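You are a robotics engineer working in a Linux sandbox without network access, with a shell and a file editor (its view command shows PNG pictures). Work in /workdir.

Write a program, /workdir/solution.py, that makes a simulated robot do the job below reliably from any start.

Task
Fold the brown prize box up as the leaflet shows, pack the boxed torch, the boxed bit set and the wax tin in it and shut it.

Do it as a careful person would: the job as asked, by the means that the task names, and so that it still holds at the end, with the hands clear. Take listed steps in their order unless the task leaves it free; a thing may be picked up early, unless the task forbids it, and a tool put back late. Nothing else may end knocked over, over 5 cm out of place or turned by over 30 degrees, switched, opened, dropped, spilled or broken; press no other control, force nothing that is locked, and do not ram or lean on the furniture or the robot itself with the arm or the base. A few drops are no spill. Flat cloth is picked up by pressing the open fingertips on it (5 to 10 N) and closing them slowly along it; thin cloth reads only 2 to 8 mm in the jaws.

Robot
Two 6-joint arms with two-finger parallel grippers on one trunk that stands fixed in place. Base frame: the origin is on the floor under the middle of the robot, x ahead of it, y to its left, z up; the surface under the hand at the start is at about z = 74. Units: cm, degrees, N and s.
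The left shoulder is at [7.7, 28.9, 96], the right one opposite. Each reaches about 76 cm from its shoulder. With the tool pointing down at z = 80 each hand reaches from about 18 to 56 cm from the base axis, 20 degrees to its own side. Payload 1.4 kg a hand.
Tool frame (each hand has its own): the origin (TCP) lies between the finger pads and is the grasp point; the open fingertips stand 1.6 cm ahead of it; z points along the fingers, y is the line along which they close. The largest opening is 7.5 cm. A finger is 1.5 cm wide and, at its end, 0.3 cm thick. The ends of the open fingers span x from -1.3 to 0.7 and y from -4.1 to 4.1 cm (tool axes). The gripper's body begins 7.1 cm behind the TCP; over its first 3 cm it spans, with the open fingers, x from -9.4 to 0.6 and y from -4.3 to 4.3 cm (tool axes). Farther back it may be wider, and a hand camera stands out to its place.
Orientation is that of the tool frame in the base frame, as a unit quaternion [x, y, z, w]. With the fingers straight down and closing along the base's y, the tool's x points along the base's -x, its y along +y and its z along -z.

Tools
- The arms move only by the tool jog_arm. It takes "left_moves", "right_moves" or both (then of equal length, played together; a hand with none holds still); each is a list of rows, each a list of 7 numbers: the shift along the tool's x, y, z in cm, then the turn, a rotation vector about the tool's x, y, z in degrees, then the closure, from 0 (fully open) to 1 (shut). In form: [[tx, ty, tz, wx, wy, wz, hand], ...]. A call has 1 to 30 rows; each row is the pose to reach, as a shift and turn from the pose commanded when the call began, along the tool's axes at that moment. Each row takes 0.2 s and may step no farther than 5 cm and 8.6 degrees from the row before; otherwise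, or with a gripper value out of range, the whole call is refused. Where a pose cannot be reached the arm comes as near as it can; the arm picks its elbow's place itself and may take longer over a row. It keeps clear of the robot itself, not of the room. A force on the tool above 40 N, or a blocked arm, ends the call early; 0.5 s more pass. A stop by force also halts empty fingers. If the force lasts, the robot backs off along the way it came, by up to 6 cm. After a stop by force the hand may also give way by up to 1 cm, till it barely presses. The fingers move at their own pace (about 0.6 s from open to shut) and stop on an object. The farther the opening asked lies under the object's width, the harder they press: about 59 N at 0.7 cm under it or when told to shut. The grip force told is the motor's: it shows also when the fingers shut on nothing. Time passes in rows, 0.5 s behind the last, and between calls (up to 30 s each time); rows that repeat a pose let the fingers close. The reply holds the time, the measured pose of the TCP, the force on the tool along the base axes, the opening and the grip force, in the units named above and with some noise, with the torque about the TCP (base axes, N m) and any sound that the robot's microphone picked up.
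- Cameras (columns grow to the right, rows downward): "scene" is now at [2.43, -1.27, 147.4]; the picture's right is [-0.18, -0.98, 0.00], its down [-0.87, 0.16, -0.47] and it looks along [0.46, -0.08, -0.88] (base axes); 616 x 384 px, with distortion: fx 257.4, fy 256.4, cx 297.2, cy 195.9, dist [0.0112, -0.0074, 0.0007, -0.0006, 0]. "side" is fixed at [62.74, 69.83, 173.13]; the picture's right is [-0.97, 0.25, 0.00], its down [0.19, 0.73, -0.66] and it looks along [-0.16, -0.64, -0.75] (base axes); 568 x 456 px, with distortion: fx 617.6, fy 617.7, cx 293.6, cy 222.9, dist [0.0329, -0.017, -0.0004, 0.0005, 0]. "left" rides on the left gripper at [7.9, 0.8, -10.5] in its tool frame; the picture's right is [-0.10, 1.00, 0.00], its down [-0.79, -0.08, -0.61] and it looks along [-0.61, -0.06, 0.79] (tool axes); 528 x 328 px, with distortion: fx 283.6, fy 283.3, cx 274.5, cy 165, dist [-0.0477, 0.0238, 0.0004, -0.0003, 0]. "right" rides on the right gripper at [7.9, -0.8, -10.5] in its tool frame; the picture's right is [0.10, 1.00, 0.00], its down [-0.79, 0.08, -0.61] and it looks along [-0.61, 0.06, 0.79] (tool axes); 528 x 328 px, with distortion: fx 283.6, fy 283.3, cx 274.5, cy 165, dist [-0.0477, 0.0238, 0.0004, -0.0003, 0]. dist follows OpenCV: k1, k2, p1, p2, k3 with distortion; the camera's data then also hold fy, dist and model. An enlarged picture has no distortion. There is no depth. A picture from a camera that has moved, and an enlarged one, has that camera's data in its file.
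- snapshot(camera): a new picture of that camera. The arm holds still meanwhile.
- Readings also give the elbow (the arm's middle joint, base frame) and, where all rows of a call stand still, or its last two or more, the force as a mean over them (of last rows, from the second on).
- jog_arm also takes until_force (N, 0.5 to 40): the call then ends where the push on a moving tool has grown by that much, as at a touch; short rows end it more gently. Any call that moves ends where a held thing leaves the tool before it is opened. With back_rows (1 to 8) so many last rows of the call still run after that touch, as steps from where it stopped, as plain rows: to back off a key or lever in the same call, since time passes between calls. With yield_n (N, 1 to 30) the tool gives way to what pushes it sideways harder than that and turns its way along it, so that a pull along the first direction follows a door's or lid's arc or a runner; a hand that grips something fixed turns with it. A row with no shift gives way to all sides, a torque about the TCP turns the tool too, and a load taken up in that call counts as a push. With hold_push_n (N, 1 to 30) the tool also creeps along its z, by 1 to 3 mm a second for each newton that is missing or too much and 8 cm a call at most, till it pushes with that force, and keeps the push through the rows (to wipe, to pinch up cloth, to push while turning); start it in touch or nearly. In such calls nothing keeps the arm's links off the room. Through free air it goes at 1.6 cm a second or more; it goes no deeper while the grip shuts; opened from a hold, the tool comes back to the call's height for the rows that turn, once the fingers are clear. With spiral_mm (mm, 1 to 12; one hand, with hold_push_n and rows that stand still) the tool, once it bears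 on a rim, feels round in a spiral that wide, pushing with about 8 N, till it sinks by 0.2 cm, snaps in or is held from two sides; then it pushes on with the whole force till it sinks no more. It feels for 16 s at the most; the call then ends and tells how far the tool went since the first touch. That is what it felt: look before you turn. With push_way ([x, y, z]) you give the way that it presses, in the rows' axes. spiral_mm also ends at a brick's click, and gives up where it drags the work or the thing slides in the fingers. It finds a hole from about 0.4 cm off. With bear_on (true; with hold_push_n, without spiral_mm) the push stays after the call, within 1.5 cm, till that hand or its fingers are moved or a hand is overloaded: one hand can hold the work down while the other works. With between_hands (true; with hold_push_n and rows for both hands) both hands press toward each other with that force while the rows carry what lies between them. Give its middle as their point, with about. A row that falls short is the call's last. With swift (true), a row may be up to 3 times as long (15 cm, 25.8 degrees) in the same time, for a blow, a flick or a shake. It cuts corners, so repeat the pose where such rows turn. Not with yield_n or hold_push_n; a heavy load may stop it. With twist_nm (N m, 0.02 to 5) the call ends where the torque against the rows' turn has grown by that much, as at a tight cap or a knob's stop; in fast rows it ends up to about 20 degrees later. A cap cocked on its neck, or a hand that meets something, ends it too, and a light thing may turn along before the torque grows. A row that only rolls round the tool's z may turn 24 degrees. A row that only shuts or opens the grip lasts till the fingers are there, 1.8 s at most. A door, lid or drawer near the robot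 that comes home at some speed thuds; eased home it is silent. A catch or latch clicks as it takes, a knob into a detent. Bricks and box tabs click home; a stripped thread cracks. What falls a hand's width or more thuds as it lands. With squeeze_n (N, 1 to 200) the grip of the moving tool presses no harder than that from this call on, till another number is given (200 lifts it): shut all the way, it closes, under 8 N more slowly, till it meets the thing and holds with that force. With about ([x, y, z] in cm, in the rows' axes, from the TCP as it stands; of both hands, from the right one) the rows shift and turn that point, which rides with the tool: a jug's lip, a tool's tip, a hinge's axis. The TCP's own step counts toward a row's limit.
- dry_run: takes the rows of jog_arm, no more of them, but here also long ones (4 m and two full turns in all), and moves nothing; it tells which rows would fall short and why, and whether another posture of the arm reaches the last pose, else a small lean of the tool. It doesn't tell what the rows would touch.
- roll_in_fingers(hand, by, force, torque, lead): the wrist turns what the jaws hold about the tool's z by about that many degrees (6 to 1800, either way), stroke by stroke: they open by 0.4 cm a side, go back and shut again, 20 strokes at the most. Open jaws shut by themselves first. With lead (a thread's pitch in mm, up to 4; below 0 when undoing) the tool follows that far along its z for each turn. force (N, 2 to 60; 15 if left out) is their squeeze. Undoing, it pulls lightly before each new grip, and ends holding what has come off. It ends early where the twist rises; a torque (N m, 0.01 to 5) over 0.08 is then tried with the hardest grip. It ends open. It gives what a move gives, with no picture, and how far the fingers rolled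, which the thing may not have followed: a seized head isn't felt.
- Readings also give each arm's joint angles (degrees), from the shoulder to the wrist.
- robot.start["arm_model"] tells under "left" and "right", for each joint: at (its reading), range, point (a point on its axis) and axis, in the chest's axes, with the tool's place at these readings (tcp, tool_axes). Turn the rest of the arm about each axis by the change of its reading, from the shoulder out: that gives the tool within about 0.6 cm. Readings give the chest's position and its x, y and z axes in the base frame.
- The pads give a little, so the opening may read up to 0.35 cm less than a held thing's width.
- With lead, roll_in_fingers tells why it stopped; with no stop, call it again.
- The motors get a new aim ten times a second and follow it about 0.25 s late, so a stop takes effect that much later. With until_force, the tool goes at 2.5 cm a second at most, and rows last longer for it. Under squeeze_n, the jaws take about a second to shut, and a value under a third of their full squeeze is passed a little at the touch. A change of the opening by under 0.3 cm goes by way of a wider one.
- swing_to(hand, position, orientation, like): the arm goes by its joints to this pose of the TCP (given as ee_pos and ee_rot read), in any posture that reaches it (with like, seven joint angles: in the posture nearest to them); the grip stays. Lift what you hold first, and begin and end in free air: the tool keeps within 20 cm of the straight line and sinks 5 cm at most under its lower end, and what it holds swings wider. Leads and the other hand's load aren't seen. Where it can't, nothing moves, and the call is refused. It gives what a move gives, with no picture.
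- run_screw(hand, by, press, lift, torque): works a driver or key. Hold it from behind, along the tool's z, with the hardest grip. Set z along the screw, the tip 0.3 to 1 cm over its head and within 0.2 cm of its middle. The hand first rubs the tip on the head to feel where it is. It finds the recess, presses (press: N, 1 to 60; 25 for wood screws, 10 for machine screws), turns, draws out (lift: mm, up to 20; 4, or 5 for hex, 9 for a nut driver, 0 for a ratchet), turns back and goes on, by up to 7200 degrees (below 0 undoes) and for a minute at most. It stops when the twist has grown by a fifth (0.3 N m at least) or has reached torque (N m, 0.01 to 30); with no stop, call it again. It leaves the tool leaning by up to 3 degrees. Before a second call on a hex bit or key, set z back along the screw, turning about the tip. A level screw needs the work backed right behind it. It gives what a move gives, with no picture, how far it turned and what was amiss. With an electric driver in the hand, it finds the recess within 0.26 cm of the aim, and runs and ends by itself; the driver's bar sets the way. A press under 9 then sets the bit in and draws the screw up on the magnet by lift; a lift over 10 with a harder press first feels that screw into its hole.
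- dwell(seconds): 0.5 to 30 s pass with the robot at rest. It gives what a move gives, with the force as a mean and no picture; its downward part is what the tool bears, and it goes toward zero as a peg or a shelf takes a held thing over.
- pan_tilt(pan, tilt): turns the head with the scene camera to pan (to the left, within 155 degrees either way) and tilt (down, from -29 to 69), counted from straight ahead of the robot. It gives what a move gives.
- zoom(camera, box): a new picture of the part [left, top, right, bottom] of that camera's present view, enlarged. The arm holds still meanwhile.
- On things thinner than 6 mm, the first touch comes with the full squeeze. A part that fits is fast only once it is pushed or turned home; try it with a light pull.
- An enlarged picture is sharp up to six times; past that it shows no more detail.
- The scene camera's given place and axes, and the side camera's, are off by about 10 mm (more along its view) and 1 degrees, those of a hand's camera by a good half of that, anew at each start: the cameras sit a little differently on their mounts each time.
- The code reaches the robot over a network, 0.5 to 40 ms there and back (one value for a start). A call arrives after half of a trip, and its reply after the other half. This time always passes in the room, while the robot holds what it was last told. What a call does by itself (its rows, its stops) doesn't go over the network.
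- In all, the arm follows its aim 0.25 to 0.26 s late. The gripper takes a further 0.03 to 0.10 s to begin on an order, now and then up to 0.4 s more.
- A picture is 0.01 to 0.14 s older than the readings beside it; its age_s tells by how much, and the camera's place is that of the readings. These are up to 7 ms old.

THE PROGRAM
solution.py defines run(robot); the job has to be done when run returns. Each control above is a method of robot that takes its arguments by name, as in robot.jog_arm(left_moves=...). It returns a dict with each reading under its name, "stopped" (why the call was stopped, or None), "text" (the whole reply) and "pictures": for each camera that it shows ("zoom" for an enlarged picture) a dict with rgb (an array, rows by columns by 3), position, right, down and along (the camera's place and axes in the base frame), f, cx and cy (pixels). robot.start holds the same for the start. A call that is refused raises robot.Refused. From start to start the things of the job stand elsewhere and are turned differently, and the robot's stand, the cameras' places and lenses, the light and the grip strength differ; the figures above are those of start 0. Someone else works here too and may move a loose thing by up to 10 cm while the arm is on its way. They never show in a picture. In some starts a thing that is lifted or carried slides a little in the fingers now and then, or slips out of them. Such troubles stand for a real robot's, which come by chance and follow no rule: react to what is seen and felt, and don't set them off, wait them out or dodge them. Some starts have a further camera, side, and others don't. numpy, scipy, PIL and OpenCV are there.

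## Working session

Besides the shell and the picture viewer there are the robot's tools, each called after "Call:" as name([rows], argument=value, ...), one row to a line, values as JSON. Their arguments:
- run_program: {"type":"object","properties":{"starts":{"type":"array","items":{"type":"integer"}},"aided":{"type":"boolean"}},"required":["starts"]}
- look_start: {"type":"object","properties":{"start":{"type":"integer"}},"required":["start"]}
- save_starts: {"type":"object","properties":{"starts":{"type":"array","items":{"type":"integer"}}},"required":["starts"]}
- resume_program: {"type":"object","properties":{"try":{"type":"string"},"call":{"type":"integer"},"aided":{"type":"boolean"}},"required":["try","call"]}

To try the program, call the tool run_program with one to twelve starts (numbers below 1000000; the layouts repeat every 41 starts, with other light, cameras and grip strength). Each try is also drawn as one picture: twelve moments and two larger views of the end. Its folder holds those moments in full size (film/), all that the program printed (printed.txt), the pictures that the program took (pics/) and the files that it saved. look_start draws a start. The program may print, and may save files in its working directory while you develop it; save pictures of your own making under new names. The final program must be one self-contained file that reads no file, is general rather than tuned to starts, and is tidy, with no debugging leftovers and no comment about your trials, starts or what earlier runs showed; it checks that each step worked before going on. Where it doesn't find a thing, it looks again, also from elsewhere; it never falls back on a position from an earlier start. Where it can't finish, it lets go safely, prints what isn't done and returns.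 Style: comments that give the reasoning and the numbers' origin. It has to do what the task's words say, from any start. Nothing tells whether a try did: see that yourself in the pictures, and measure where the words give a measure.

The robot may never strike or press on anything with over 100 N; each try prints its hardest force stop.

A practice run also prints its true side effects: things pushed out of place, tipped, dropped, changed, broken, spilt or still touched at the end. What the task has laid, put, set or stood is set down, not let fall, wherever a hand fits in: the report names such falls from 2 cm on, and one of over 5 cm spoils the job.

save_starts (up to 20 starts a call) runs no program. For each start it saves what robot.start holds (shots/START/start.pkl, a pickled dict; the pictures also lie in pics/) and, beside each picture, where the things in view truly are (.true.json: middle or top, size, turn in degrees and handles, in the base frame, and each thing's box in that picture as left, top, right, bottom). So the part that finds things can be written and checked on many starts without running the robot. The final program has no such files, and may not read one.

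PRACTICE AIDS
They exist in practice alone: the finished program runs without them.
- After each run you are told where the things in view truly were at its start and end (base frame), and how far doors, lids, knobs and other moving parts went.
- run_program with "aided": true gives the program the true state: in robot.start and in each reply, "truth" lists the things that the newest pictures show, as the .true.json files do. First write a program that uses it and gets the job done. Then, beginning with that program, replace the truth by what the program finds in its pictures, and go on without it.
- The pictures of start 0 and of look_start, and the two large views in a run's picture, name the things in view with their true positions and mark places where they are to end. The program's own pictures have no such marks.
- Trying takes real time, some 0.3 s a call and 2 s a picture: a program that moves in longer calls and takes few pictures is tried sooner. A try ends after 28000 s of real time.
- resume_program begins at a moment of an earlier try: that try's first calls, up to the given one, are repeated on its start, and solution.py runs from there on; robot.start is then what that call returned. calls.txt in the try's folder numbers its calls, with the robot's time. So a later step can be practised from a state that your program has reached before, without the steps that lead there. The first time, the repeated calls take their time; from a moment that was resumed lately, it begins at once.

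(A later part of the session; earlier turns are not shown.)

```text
truly, at the start (base frame, cm): brown prize box middle [38.4, -8.4, 74.1], turned -166.0 degrees; boxed torch middle [37.8, 19.5, 75.3], turned -179.0 degrees; brown prize box inside top [38.5, -8.5, 74.3], turned -166.0 degrees; boxed bit set middle [61.3, 24.7, 75.0], turned -136.0 degrees; wax tin middle [44.9, 29.3, 75.0], turned 11.0 degrees; brown prize box right side middle [28.0, -11.0, 74.1], turned to 0.0 degrees (shut 90.0, open 0.0); brown prize box right front ear middle [25.6, -1.4, 74.1], turned to -0.0 degrees (shut 90.0, open 0.0); brown prize box front wall middle [36.1, 1.1, 74.1], turned to -0.0 degrees (shut 90.0, open 0.0); brown prize box wall top middle [35.5, 3.4, 74.1], turned to 0.0 degrees (shut 90.0, open 0.0); steel ball middle [37.3, 37.0, 75.9], turned -90.0 degrees; brown prize box right back ear middle [30.4, -20.3, 74.1], turned to 0.0 degrees (shut 90.0, open 0.0); brown prize box inner wall middle [34.9, 5.7, 74.1], turned to 0.0 degrees (shut 90.0, open 0.0); brown prize box back wall middle [40.8, -17.8, 74.1], turned to -0.0 degrees (shut 90.0, open 0.0); teal cell middle [41.5, 38.8, 75.7], turned -90.0 degrees; steel ball middle [37.3, 41.0, 75.9], turned -90.0 degrees; brown prize box left side middle [48.8, -5.8, 74.1], turned to 0.0 degrees (shut 90.0, open 0.0)
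truly, at the end (base frame, cm): brown prize box middle [34.6, -5.8, 74.1], turned -167.0 degrees; boxed torch middle [32.2, -3.9, 75.6], turned 26.0 degrees; brown prize box inside top [34.6, -5.9, 74.3], turned -167.0 degrees; boxed bit set middle [38.6, -7.7, 75.3], turned 179.0 degrees; wax tin middle [30.7, -11.4, 75.3], turned 147.0 degrees; steel ball middle [37.3, 37.0, 75.9], turned -90.0 degrees; thumb nut middle [30.2, 44.5, 74.6], turned -90.0 degrees; steel ball middle [37.3, 41.0, 75.9], turned -90.0 degrees; steel ball middle [37.3, 45.0, 75.9], turned -90.0 degrees; teal cell middle [41.5, 38.8, 75.7], turned -90.0 degrees; thumb nut middle [30.2, 50.5, 74.6], turned -90.0 degrees; steel ball middle [37.3, 49.0, 75.9], turned -90.0 degrees; teal cell middle [41.5, 47.2, 75.7], turned -90.0 degrees; control board middle [46.4, 43.0, 76.8], turned -90.0 degrees; parts rest middle [45.5, 43.0, 74.8], turned -90.0 degrees; brown prize box back wall middle [36.3, -13.2, 76.2], turned to 90.6 degrees (shut 90.0, open 0.0)
truly, parts that move: brown prize box right side turns from 90 (shut) to 0 (open) degrees: 0 at the start, 0 to 136.3 on the way, 89 at the end; brown prize box right front ear turns from 90 (shut) to 0 (open) degrees: -0 at the start, -2.5 to 144 on the way, 89.5 at the end; brown prize box front wall turns from 90 (shut) to 0 (open) degrees: -0 at the start, -0.2 to 91.8 on the way, 89.3 at the end; brown prize box wall top turns from 90 (shut) to 0 (open) degrees: 0 at the start, -0.2 to 90.6 on the way, 88.1 at the end; brown prize box right back ear turns from 90 (shut) to 0 (open) degrees: 0 at the start, -2.7 to 155.1 on the way, 90 at the end; brown prize box inner wall turns from 90 (shut) to 0 (open) degrees: 0 at the start, -1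 to 122.6 on the way, 90.9 at the end; brown prize box back wall turns from 90 (shut) to 0 (open) degrees: -0 at the start, -0.6 to 90.7 on the way, 90.6 at the end; brown prize box left side turns from 90 (shut) to 0 (open) degrees: 0 at the start, 0 to 145.1 on the way, 89 at the end

start 37: the program ran to its end; ended at 1314 s after 472 calls; force stops 1, the hardest at 40 N; side effects: none; picture: runs/099_start37/film.png
truly, at the start (base frame, cm): brown prize box middle [41.8, -12.8, 74.1], turned 179.0 degrees; boxed torch middle [58.9, 8.6, 75.3], turned -113.0 degrees; brown prize box inside top [41.8, -13.0, 74.3], turned 179.0 degrees; boxed bit set middle [41.7, 17.0, 75.0], turned 82.0 degrees; wax tin middle [34.6, 23.6, 75.0], turned -17.0 degrees; brown prize box right side middle [31.1, -12.6, 74.1], turned to 0.0 degrees (shut 90.0, open 0.0); brown prize box right front ear middle [31.2, -2.7, 74.1], turned to -0.0 degrees (shut 90.0, open 0.0); brown prize box inner wall middle [42.0, 1.7, 74.1], turned to 0.0 degrees (shut 90.0, open 0.0); brown prize box right back ear middle [30.9, -22.3, 74.1], turned to 0.0 degrees (shut 90.0, open 0.0); brown prize box wall top middle [42.0, -0.7, 74.1], turned to 0.0 degrees (shut 90.0, open 0.0); brown prize box front wall middle [41.9, -3.1, 74.1], turned to -0.0 degrees (shut 90.0, open 0.0); steel ball middle [37.3, 32.0, 75.9], turned -90.0 degrees; brown prize box back wall middle [41.6, -22.5, 74.1], turned to -0.0 degrees (shut 90.0, open 0.0); teal cell middle [41.5, 33.8, 75.7], turned -90.0 degrees; brown prize box right lid wing middle [31.7, -31.8, 74.1], turned to 0.0 degrees (shut 90.0, open 0.0); steel ball middle [37.3, 36.0, 75.9], turned -90.0 degrees
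truly, at the end (base frame, cm): brown prize box middle [33.2, -7.5, 74.1], turned -170.0 degrees; boxed torch middle [58.9, 8.6, 75.3], turned -113.0 degrees; brown prize box inside top [33.2, -7.7, 74.3], turned -170.0 degrees; boxed bit set middle [41.7, 17.0, 75.0], turned 82.0 degrees; wax tin middle [34.6, 23.6, 75.0], turned -17.0 degrees; brown prize box lid flap middle [36.6, -26.3, 89.1], turned to 76.6 degrees (shut 90.0, open 0.0); brown prize box right lid wing middle [27.3, -23.2, 83.6], turned to 76.4 degrees (shut 90.0, open 0.0); brown prize box lid middle [35.9, -22.6, 82.4], turned to 4.5 degrees (shut 90.0, open 0.0); thumb nut middle [30.2, 39.5, 74.6], turned -90.0 degrees; steel ball middle [37.3, 36.0, 75.9], turned -90.0 degrees; steel ball middle [37.3, 40.0, 75.9], turned -90.0 degrees; thumb nut middle [30.2, 45.5, 74.6], turned -90.0 degrees; steel ball middle [37.3, 32.0, 75.9], turned -90.0 degrees; steel ball middle [37.3, 44.0, 75.9], turned -90.0 degrees; brown prize box left lid wing middle [44.2, -20.1, 83.6], turned to 77.3 degrees (shut 90.0, open 0.0); teal cell middle [41.5, 33.8, 75.7], turned -90.0 degrees
truly, parts that move: brown prize box right side turns from 90 (shut) to 0 (open) degrees: 0 at the start, 0 to 135.5 on the way, 89.2 at the end; brown prize box right front ear turns from 90 (shut) to 0 (open) degrees: -0 at the start, -1.6 to 143.9 on the way, 89.5 at the end; brown prize box inner wall turns from 90 (shut) to 0 (open) degrees: 0 at the start, -1.1 to 124.5 on the way, 91.9 at the end; brown prize box right back ear turns from 90 (shut) to 0 (open) degrees: 0 at the start, -1.6 to 154.3 on the way, 90.7 at the end; brown prize box wall top turns from 90 (shut) to 0 (open) degrees: 0 at the start, -0.3 to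 89.5 on the way, 87.1 at the end; brown prize box front wall turns from 90 (shut) to 0 (open) degrees: -0 at the start, -0 to 91.4 on the way, 89.3 at the end; brown prize box back wall turns from 90 (shut) to 0 (open) degrees: -0 at the start, -0.3 to 90.7 on the way, 52.2 at the end; brown prize box right lid wing turns from 90 (shut) to 0 (open) degrees: 0 at the start, 0 to 133.4 on the way, 76.4 at the end
Not done, the box is not folded, packed and shut: could not pack the boxed torch: no hand can get there.

start 38: the program ran to its end; ended at 1296 s after 634 calls; force stops 0; side effects: none; picture: runs/099_start38/film.png
truly, at the start (base frame, cm): brown prize box middle [50.2, -19.0, 74.1], turned -165.0 degrees; boxed torch middle [52.9, 11.4, 75.3], turned 106.0 degrees; brown prize box inside top [50.2, -19.2, 74.3], turned -165.0 degrees; boxed bit set middle [39.8, 7.7, 75.0], turned 74.0 degrees; wax tin middle [38.1, 20.0, 75.0], turned 113.0 degrees; brown prize box right side middle [39.9, -21.9, 74.1], turned to 0.0 degrees (shut 90.0, open 0.0); brown prize box right front ear middle [37.3, -12.3, 74.1], turned to -0.0 degrees (shut 90.0, open 0.0); brown prize box right back ear middle [42.4, -31.2, 74.1], turned to 0.0 degrees (shut 90.0, open 0.0); brown prize box front wall middle [47.6, -9.6, 74.1], turned to -0.0 degrees (shut 90.0, open 0.0); brown prize box wall top middle [47.0, -7.3, 74.1], turned to 0.0 degrees (shut 90.0, open 0.0); brown prize box inner wall middle [46.4, -5.1, 74.1], turned to 0.0 degrees (shut 90.0, open 0.0); steel ball middle [47.3, 27.0, 75.9], turned -90.0 degrees; brown prize box back wall middle [52.8, -28.4, 74.1], turned to -0.0 degrees (shut 90.0, open 0.0); steel ball middle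 [47.3, 31.0, 75.9], turned -90.0 degrees; thumb nut middle [40.2, 34.5, 74.6], turned -90.0 degrees; brown prize box right lid wing middle [45.9, -40.1, 74.1], turned to 0.0 degrees (shut 90.0, open 0.0)
truly, at the end (base frame, cm): brown prize box middle [40.6, -7.2, 74.1], turned -165.0 degrees; boxed torch middle [38.2, -5.4, 75.6], turned -150.0 degrees; brown prize box inside top [40.6, -7.4, 74.3], turned -165.0 degrees; boxed bit set middle [44.6, -9.4, 75.3], turned -75.0 degrees; wax tin middle [38.0, -11.9, 75.3], turned -22.0 degrees; thumb nut middle [40.2, 34.5, 74.6], turned -90.0 degrees; thumb nut middle [40.2, 40.5, 74.6], turned -90.0 degrees; brown prize box right back ear middle [36.4, -16.0, 76.2], turned to 89.5 degrees (shut 90.0, open 0.0); steel ball middle [47.3, 35.0, 75.9], turned -90.0 degrees; steel ball middle [47.3, 39.0, 75.9], turned -90.0 degrees; steel ball middle [47.3, 31.0, 75.9], turned -90.0 degrees; steel ball middle [47.3, 27.0, 75.9], turned -90.0 degrees; brown prize box right lid wing middle [32.7, -9.7, 76.4], turned to 87.3 degrees (shut 90.0, open 0.0); brown prize box right side middle [32.2, -9.5, 76.2], turned to 89.6 degrees (shut 90.0, open 0.0); brown prize box back wall middle [42.6, -14.6, 76.2], turned to 89.1 degrees (shut 90.0, open 0.0); teal cell middle [51.5, 37.2, 75.7], turned -90.0 degrees
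truly, parts that move: brown prize box right side turns from 90 (shut) to 0 (open) degrees: 0 at the start, 0 to 134.7 on the way, 89.6 at the end; brown prize box right front ear turns from 90 (shut) to 0 (open) degrees: -0 at the start, -0.6 to 143.5 on the way, 89.5 at the end; brown prize box right back ear turns from 90 (shut) to 0 (open) degrees: 0 at the start, -0.6 to 147.2 on the way, 89.5 at the end; brown prize box front wall turns from 90 (shut) to 0 (open) degrees: -0 at the start, -0.5 to 91.4 on the way, 89.3 at the end; brown prize box wall top turns from 90 (shut) to 0 (open) degrees: 0 at the start, -0.3 to 83.3 on the way, 82.4 at the end; brown prize box inner wall turns from 90 (shut) to 0 (open) degrees: 0 at the start, -0.9 to 123 on the way, 96.5 at the end; brown prize box back wall turns from 90 (shut) to 0 (open) degrees: -0 at the start, -0.7 to 90.7 on the way, 89.1 at the end; brown prize box right lid wing turns from 90 (shut) to 0 (open) degrees: 0 at the start, 0 to 125.8 on the way, 87.3 at the end

start 39: the program ran to its end; ended at 1349 s after 532 calls; force stops 2, the hardest at 40 N; side effects: none; picture: runs/099_start39/film.png
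truly, at the start (base frame, cm): brown prize box middle [50.2, -17.1, 74.1], turned 166.0 degrees; boxed torch middle [61.0, 6.8, 75.3], turned 116.0 degrees; brown prize box inside top [50.2, -17.3, 74.3], turned 166.0 degrees; boxed bit set middle [65.9, 17.9, 75.0], turned 63.0 degrees; wax tin middle [47.9, 9.3, 75.0], turned 89.0 degrees; brown prize box right side middle [39.9, -14.5, 74.1], turned to 0.0 degrees (shut 90.0, open 0.0); brown prize box right back ear middle [37.5, -23.8, 74.1], turned to 0.0 degrees (shut 90.0, open 0.0); brown prize box right front ear middle [42.4, -4.9, 74.1], turned to -0.0 degrees (shut 90.0, open 0.0); brown prize box back wall middle [47.8, -26.6, 74.1], turned to -0.0 degrees (shut 90.0, open 0.0); brown prize box right lid wing middle [36.0, -33.3, 74.1], turned to 0.0 degrees (shut 90.0, open 0.0); brown prize box front wall middle [52.7, -7.7, 74.1], turned to -0.0 degrees (shut 90.0, open 0.0); brown prize box wall top middle [53.3, -5.4, 74.1], turned to 0.0 degrees (shut 90.0, open 0.0); brown prize box lid middle [45.5, -35.5, 74.1], turned to 0.0 degrees (shut 90.0, open 0.0); brown prize box inner wall middle [53.9, -3.1, 74.1], turned to 0.0 degrees (shut 90.0, open 0.0); steel ball middle [47.3, 27.0, 75.9], turned -90.0 degrees; brown prize box left side middle [60.6, -19.8, 74.1], turned to 0.0 degrees (shut 90.0, open 0.0)
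truly, at the end (base frame, cm): brown prize box middle [41.0, -4.5, 74.1], turned -169.0 degrees; boxed torch middle [43.7, -9.0, 75.6], turned -169.0 degrees; brown prize box inside top [41.0, -4.7, 74.3], turned -169.0 degrees; boxed bit set middle [65.9, 17.9, 75.0], turned 63.0 degrees; wax tin middle [47.9, 9.3, 75.0], turned 89.0 degrees; brown prize box right lid wing middle [35.2, -20.4, 83.6], turned to 66.5 degrees (shut 90.0, open 0.0); brown prize box lid flap middle [44.7, -23.1, 89.1], turned to 81.4 degrees (shut 90.0, open 0.0); thumb nut middle [40.2, 34.5, 74.6], turned -90.0 degrees; thumb nut middle [40.2, 40.5, 74.6], turned -90.0 degrees; brown prize box lid middle [44.0, -19.5, 82.4], turned to 5.1 degrees (shut 90.0, open 0.0); steel ball middle [47.3, 35.0, 75.9], turned -90.0 degrees; steel ball middle [47.3, 39.0, 75.9], turned -90.0 degrees; steel ball middle [47.3, 31.0, 75.9], turned -90.0 degrees; steel ball middle [47.3, 27.0, 75.9], turned -90.0 degrees; brown prize box right back ear middle [36.2, -13.1, 76.2], turned to 86.7 degrees (shut 90.0, open 0.0); teal cell middle [51.5, 37.2, 75.7], turned -90.0 degrees
truly, parts that move: brown prize box right side turns from 90 (shut) to 0 (open) degrees: 0 at the start, 0 to 136.9 on the way, 88.9 at the end; brown prize box right back ear turns from 90 (shut) to 0 (open) degrees: 0 at the start, -3.5 to 150 on the way, 86.7 at the end; brown prize box right front ear turns from 90 (shut) to 0 (open) degrees: -0 at the start, -3.3 to 145 on the way, 89.5 at the end; brown prize box back wall turns from 90 (shut) to 0 (open) degrees: -0 at the start, -0.7 to 90.7 on the way, 44.1 at the end; brown prize box right lid wing turns from 90 (shut) to 0 (open) degrees: 0 at the start, 0 to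 117.1 on the way, 66.5 at the end; brown prize box front wall turns from 90 (shut) to 0 (open) degrees: -0 at the start, -0.1 to 91.8 on the way, 89.3 at the end; brown prize box wall top turns from 90 (shut) to 0 (open) degrees: 0 at the start, -0.2 to 88.3 on the way, 86.1 at the end; brown prize box lid turns from 90 (shut) to 0 (open) degrees: 0 at the start, -1.4 to 17.2 on the way, 5.1 at the end
Not done, the box is not folded, packed and shut: could not pack the boxed bit set: no hand can get there.

start 40: the program ran to its end; ended at 1359 s after 663 calls; force stops 1, the hardest at 40 N; side effects: none; picture: runs/099_start40/film.png
truly, at the start (base frame, cm): brown prize box middle [36.2, -15.3, 74.1], turned 177.0 degrees; boxed torch middle [39.7, 10.8, 75.3], turned -137.0 degrees; brown prize box inside top [36.2, -15.5, 74.3], turned 177.0 degrees; boxed bit set middle [30.0, 11.6, 75.0], turned 102.0 degrees; wax tin middle [59.6, 3.6, 75.0], turned -149.0 degrees; brown prize box back wall middle [35.7, -25.0, 74.1], turned to -0.0 degrees (shut 90.0, open 0.0); brown prize box right side middle [25.5, -14.7, 74.1], turned to 0.0 degrees (shut 90.0, open 0.0); brown prize box inner wall middle [36.9, -0.8, 74.1], turned to 0.0 degrees (shut 90.0, open 0.0); brown prize box right back ear middle [25.0, -24.4, 74.1], turned to 0.0 degrees (shut 90.0, open 0.0); brown prize box left side middle [46.9, -15.8, 74.1], turned to 0.0 degrees (shut 90.0, open 0.0); brown prize box front wall middle [36.7, -5.6, 74.1], turned to -0.0 degrees (shut 90.0, open 0.0); brown prize box left back ear middle [46.4, -25.5, 74.1], turned to 0.0 degrees (shut 90.0, open 0.0); brown prize box wall top middle [36.8, -3.2, 74.1], turned to 0.0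 degrees (shut 90.0, open 0.0); brown prize box right front ear middle [26.0, -4.9, 74.1], turned to -0.0 degrees (shut 90.0, open 0.0); steel ball middle [37.3, 27.0, 75.9], turned -90.0 degrees; brown prize box lid middle [35.2, -34.2, 74.1], turned to 0.0 degrees (shut 90.0, open 0.0)
truly, at the end (base frame, cm): brown prize box middle [31.4, -6.6, 74.1], turned -167.0 degrees; boxed torch middle [32.7, -10.0, 75.6], turned -151.0 degrees; brown prize box inside top [31.4, -6.7, 74.3], turned -167.0 degrees; boxed bit set middle [33.4, -3.2, 75.3], turned 13.0 degrees; wax tin middle [26.3, -6.5, 75.3], turned 118.0 degrees; thumb nut middle [30.2, 34.5, 74.6], turned -90.0 degrees; thumb nut middle [30.2, 40.5, 74.6], turned -90.0 degrees; steel ball middle [37.3, 35.0, 75.9], turned -90.0 degrees; steel ball middle [37.3, 39.0, 75.9], turned -90.0 degrees; steel ball middle [37.3, 31.0, 75.9], turned -90.0 degrees; steel ball middle [37.3, 27.0, 75.9], turned -90.0 degrees; teal cell middle [41.5, 37.2, 75.7], turned -90.0 degrees; teal cell middle [41.5, 28.8, 75.7], turned -90.0 degrees; brown prize box right back ear middle [26.9, -15.1, 76.2], turned to 90.0 degrees (shut 90.0, open 0.0); control board middle [46.4, 33.0, 76.8], turned -90.0 degrees; parts rest middle [45.5, 33.0, 74.8], turned -90.0 degrees
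truly, parts that move: brown prize box back wall turns from 90 (shut) to 0 (open) degrees: -0 at the start, -1.6 to 90.7 on the way, 90.3 at the end; brown prize box right side turns from 90 (shut) to 0 (open) degrees: 0 at the start, 0 to 138.6 on the way, 89.2 at the end; brown prize box inner wall turns from 90 (shut) to 0 (open) degrees: 0 at the start, -0.7 to 128.1 on the way, 93 at the end; brown prize box right back ear turns from 90 (shut) to 0 (open) degrees: 0 at the start, -6.1 to 153.6 on the way, 90 at the end; brown prize box left side turns from 90 (shut) to 0 (open) degrees: 0 at the start, 0 to 143.3 on the way, 88.9 at the end; brown prize box front wall turns from 90 (shut) to 0 (open) degrees: -0 at the start, -0.4 to 92 on the way, 89.3 at the end; brown prize box left back ear turns from 90 (shut) to 0 (open) degrees: 0 at the start, -15.3 to 151.2 on the way, 92.4 at the end; brown prize box wall top turns from 90 (shut) to 0 (open) degrees: 0 at the start, -0.3 to 89.2 on the way, 86 at the end
```

```bash
cd /workdir && cat runs/099_start37/printed.txt runs/099_start39/printed.txt; for s in 30 31 32 33 34 35 36 38 40; do echo $s; cat runs/099_start$s/printed.txt; done; cat src/80_pack.py
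```

```text
Not done, the box is not folded, packed and shut: could not pack the boxed torch: no hand can get there.
Not done, the box is not folded, packed and shut: could not pack the boxed bit set: no hand can get there.
30
31
32
33
34
35
36
38
40


# ------------------------------------------------------------------ packing

# Places on the floor to try for the middle of an item.
ZONE_GRID = np.array([(x, y, 1.0) for x in np.linspace(-5.6, 5.6, 17) for y in np.linspace(-5, 3.6, 14)])
LIFT = 5.8              # clears the other items, and lets the hand's camera see the one below it
CARRY = 7.3             # the walls are 4.4 cm high, and an item may hang 1.5 cm lower than it is meant to
# The way may bend toward the robot first (1), to clear the leaflet's end, or sideways first (-1), to clear
# the lid; or else it arches over the lid by so many cm.
CARRY_WAYS = (1, 0), (1, 0), (0, 0), (-1, 0), (0, 16)
AMPLE_GAP, LEAST_GAP = 1.0, 0.45        # between items, which are set down to within about 0.4 cm


def item_grip(item, turn, tilt, shift, rock):
    """The fingertips' pose in an item's frame: astride it, `shift` from its middle and 0.6 cm above its underside."""
    R = RZ(turn) @ RX(rock) @ tool(0, tilt)
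    x, y, _ = R @ V(0.4, 0, 0.8)          # from the middle of the pads' contact to the tips
    return lifted(Pose((x + shift, y, 0.6 - item.size[2] / 2 + item.size[1] / 2 * abs(sin(rock))), R))


class Packer(Folder):
    """Lays the items side by side on the box's floor."""

    fallen = None           # an item that has just slipped out of the fingers; it is set down anew

    def places_for(self, item, gap):
        """Poses on the box's floor that leave room for the items still outside."""
        others = [thing for thing in self.items if thing is not item]
        inside = [thing.at(self.card.pose.inv() @ thing.pose) for thing in others if thing.packed]
        waiting = [min(thing.radius, thing.size[0] / 2) + 0.2 for thing in others if not thing.packed]
        free = np.min([zone_gap(ZONE_GRID)] + [thing.distance(ZONE_GRID) - gap for thing in inside], 0)
        places = []
        for spot, yaw in product(ZONE_GRID[free > item.size[1] / 2], range(0, 360, 15)):
            laid = item.at(Pose((*spot[:2], CARD + item.size[2] / 2), RZ(yaw)))
            if zone_gap(laid.pose @ item.rim).min() < 0 or any(
                    min(thing.distance(laid.pose @ item.rim).min(), laid.distance(thing.pose @ thing.rim).min()) < gap
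                    for thing in inside):
                continue
            spots = [ZONE_GRID[np.minimum(free, laid.distance(ZONE_GRID) - gap) > radius] for radius in waiting]
            if all(map(len, spots)) and (len(spots) < 2 or cdist(*spots).max() > sum(waiting)):
                places.append(self.card.pose @ laid.pose)
        return places

    def free_places(self, item, hand, reach):
        """Poses on the table within this reach of an arm's foot that leave room for the fingers round an item."""
        foot, places = self.arms[hand].foot, []
        for radius, bearing, yaw in product(np.arange(reach, 30, -2), range(-60, 61, 2), range(0, 360, 20)):
            place = on_table(*(foot + radius * RZ(bearing)[:, 0])[:2], yaw).shifted(V(0, 0, item.size[2] / 2))
            rim = place @ item.rim
            balls = np.c_[rim, np.zeros(len(rim))]
            room = min(self.room_gap(balls), self.inside_edge(rim).min(), -(self.leaflet.inv() @ rim)[:, 0].max())
            if room > 2.5 and self.gaps(balls, self.card, [item.name]).min() > 2.5:
                places.append(place)
        return places

    def swept_gap(self, item, grip, poses):
        """How near a hand, and the item that it has in this grip, come to other things at these poses."""
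        underside = grip.inv() @ (item.rim - V(0, 0, item.size[2] / 2))
        body = np.vstack([HAND_BALLS, np.c_[underside, np.full(len(underside), 0.5)]])
        balls = np.vstack([np.c_[pose @ body[:, :3], body[:, 3]] for pose in poses])
        return min(self.gaps(balls, self.card, [item.name]).min(), self.room_gap(balls))

    def carry_stroke(self, item, places):
        """The best way to take an item across its width and set it down at one of these poses."""
        spare, picks = 0.4 * (item.size[0] - item.size[1]), []
        for hand, turn, tilt, shift, rock, play in product(
                HANDS, range(0, 360, 30 if item.round else 180), (0, -15, 15, -30, 30, 37, 44), {0, -spare, spare},
                (0, -12, 12, -24, 24), (2.9, 2.2)):
            if item.size[1] * abs(sin(rock)) > item.size[2] - 0.9:      # the higher finger would miss its side
                continue
            down = stop(item.pose @ item_grip(item, turn, tilt, shift, rock), item.size[1] + play)
            cost = abs(tilt) / 100 + abs(shift) / 20 + abs(rock) / 40 + (2.9 - play) / 4
            picks.append(Stroke(hand, [up(down, LIFT), down], [self.card] * 2, cost, (turn, tilt, shift)))
        for pick in allowed(picks, [item.name]):
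            self.rate(pick)
        picks = sorted((pick for pick in picks if pick.joints), key=lambda pick: -pick.score)
        chance, strokes = np.random.default_rng(0), []
        for pick in islice(cycle(picks[:40]), 1600 if places else 0):
            place, rock, (bend, arch) = (ways[chance.integers(len(ways))] for ways in (places, (0, 0, -10, 10), CARRY_WAYS))
            grip = item_grip(item, *pick.detail, 0)         # the jaws square the item up as they shut
            first, last = item.pose @ grip, stop(place @ item_grip(item, *pick.detail, rock), item.size[1] + 0.8)
            height = CARRY + pick.stops[1][0].p[2] - first.p[2]
            # The hand turns the way round that its roll joint allows.
            change = np.subtract(*map(self.arms[pick.hand].joints_for, (last[0], first)))
            turn = change[0] - change[5] + wrap(place.yaw - item.pose.yaw - change[0] + change[5])
            span = last[0].p - first.p
            bow = bend * span * V(1, -1, 0) + V(0, 0, 4 * arch)
            way = [Pose(first.p + V(0, 0, height) + share * (span + (1 - share) * bow), RZ(share * turn) @ first.R)
                   for share in np.linspace(0, 1, 13)]
            gap = self.swept_gap(item, grip, way)
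            if gap > 0.5 or gap > self.swept_gap(item, grip, way[:1]) - 0.3:
                stops = [*pick.stops, *[stop(pose, item.size[1]) for pose in way[3:-1:3]], up(last, height), last]
                strokes.append(Stroke(pick.hand, stops, [self.card] * 7,
                                      pick.cost + abs(rock) / 40 + (1 - bend) / 40 + arch / 60 + max(1.5 - gap, 0) / 4))
        return self.best_alone(allowed(strokes, [item.name, "floor"]))

    def pack_stroke(self, item):
        """Lay an item in the box, or do what is needed before that can be done."""
        for gap in AMPLE_GAP, LEAST_GAP:
            with suppress(NoRoom):
                return self.carry(item, places := self.places_for(item, gap))
        if places:              # the slanting grip that reaches far out doesn't fit into the box
            reach, hand = min((np.linalg.norm((item.pose.p - arm.foot)[:2]), hand) for hand, arm in self.arms.items())
            return self.carry(item, self.free_places(item, hand, min(reach - 6, 50)))
        for thing in self.items[::-1]:
            if thing.packed and (places := self.places_for(thing, AMPLE_GAP)):          # it has slipped into the way
                return self.carry(thing, places)
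        raise Trouble("there is no room in the box for the " + item.name)

    def carry(self, item, places):
        """Take a last look at an item from just above it, grip it and set it down at one of these poses."""
        stroke = self.carry_stroke(item, places)
        hand, arm = stroke.hand, self.arms[stroke.hand]
        above, down, *way, over, last = stroke.stops
        self.approach({hand: above})
        seen = search_item(self.hand_view(hand), item, self.card, item.pose.p)
        if self.wary and not (seen and item.distance(seen @ item.rim).max() < 1.2):
            item.pose, item.in_doubt = seen or item.pose, not seen
            raise Moved("the %s has been moved" % item.name)
        item.in_doubt = True
        down = down[0].shifted(np.clip((seen or item.pose).p - item.pose.p, -0.8, 0.8))
        self.go(hand, down, down, speed=8)
        if self.above_aim(hand) > 0.6:          # shutting the jaws now would flick it away
            raise Trouble("a finger landed on the " + item.name)
        self.go(hand, *[stop(down, 0)] * 4, squeeze_n=30)
        self.note_grip(item, seen, arm)
        if arm.opening < 1.5:
            raise Trouble("the fingers missed the " + item.name)
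        poses = [place[0] for place in (above, *way, over)]
        try:
            self.go(hand, *poses, speed=14, carrying=True)
            self.peek(cam=hand)
            self.go(hand, last[0].shifted(V(0, 0, -0.2)), speed=6)
            if self.above_aim(hand) > 1.6:          # the lowest item is 2 cm high
                raise Trouble("the %s met something on its way down" % item.name)
        except Trouble:
            if arm.opening > 1.5:           # it is still held, so it is put back rather than let fall
                self.go(hand, *poses[np.argmin([arm.target.gap(pose)[0] for pose in poses])::-1], down)
            else:
                self.fallen = item
            raise
        arm.asked_opening = arm.opening
        last = stop(last[0], max(last[1], arm.opening + 0.8))
        self.go(hand, last, last, last, over, squeeze_n=200)
```

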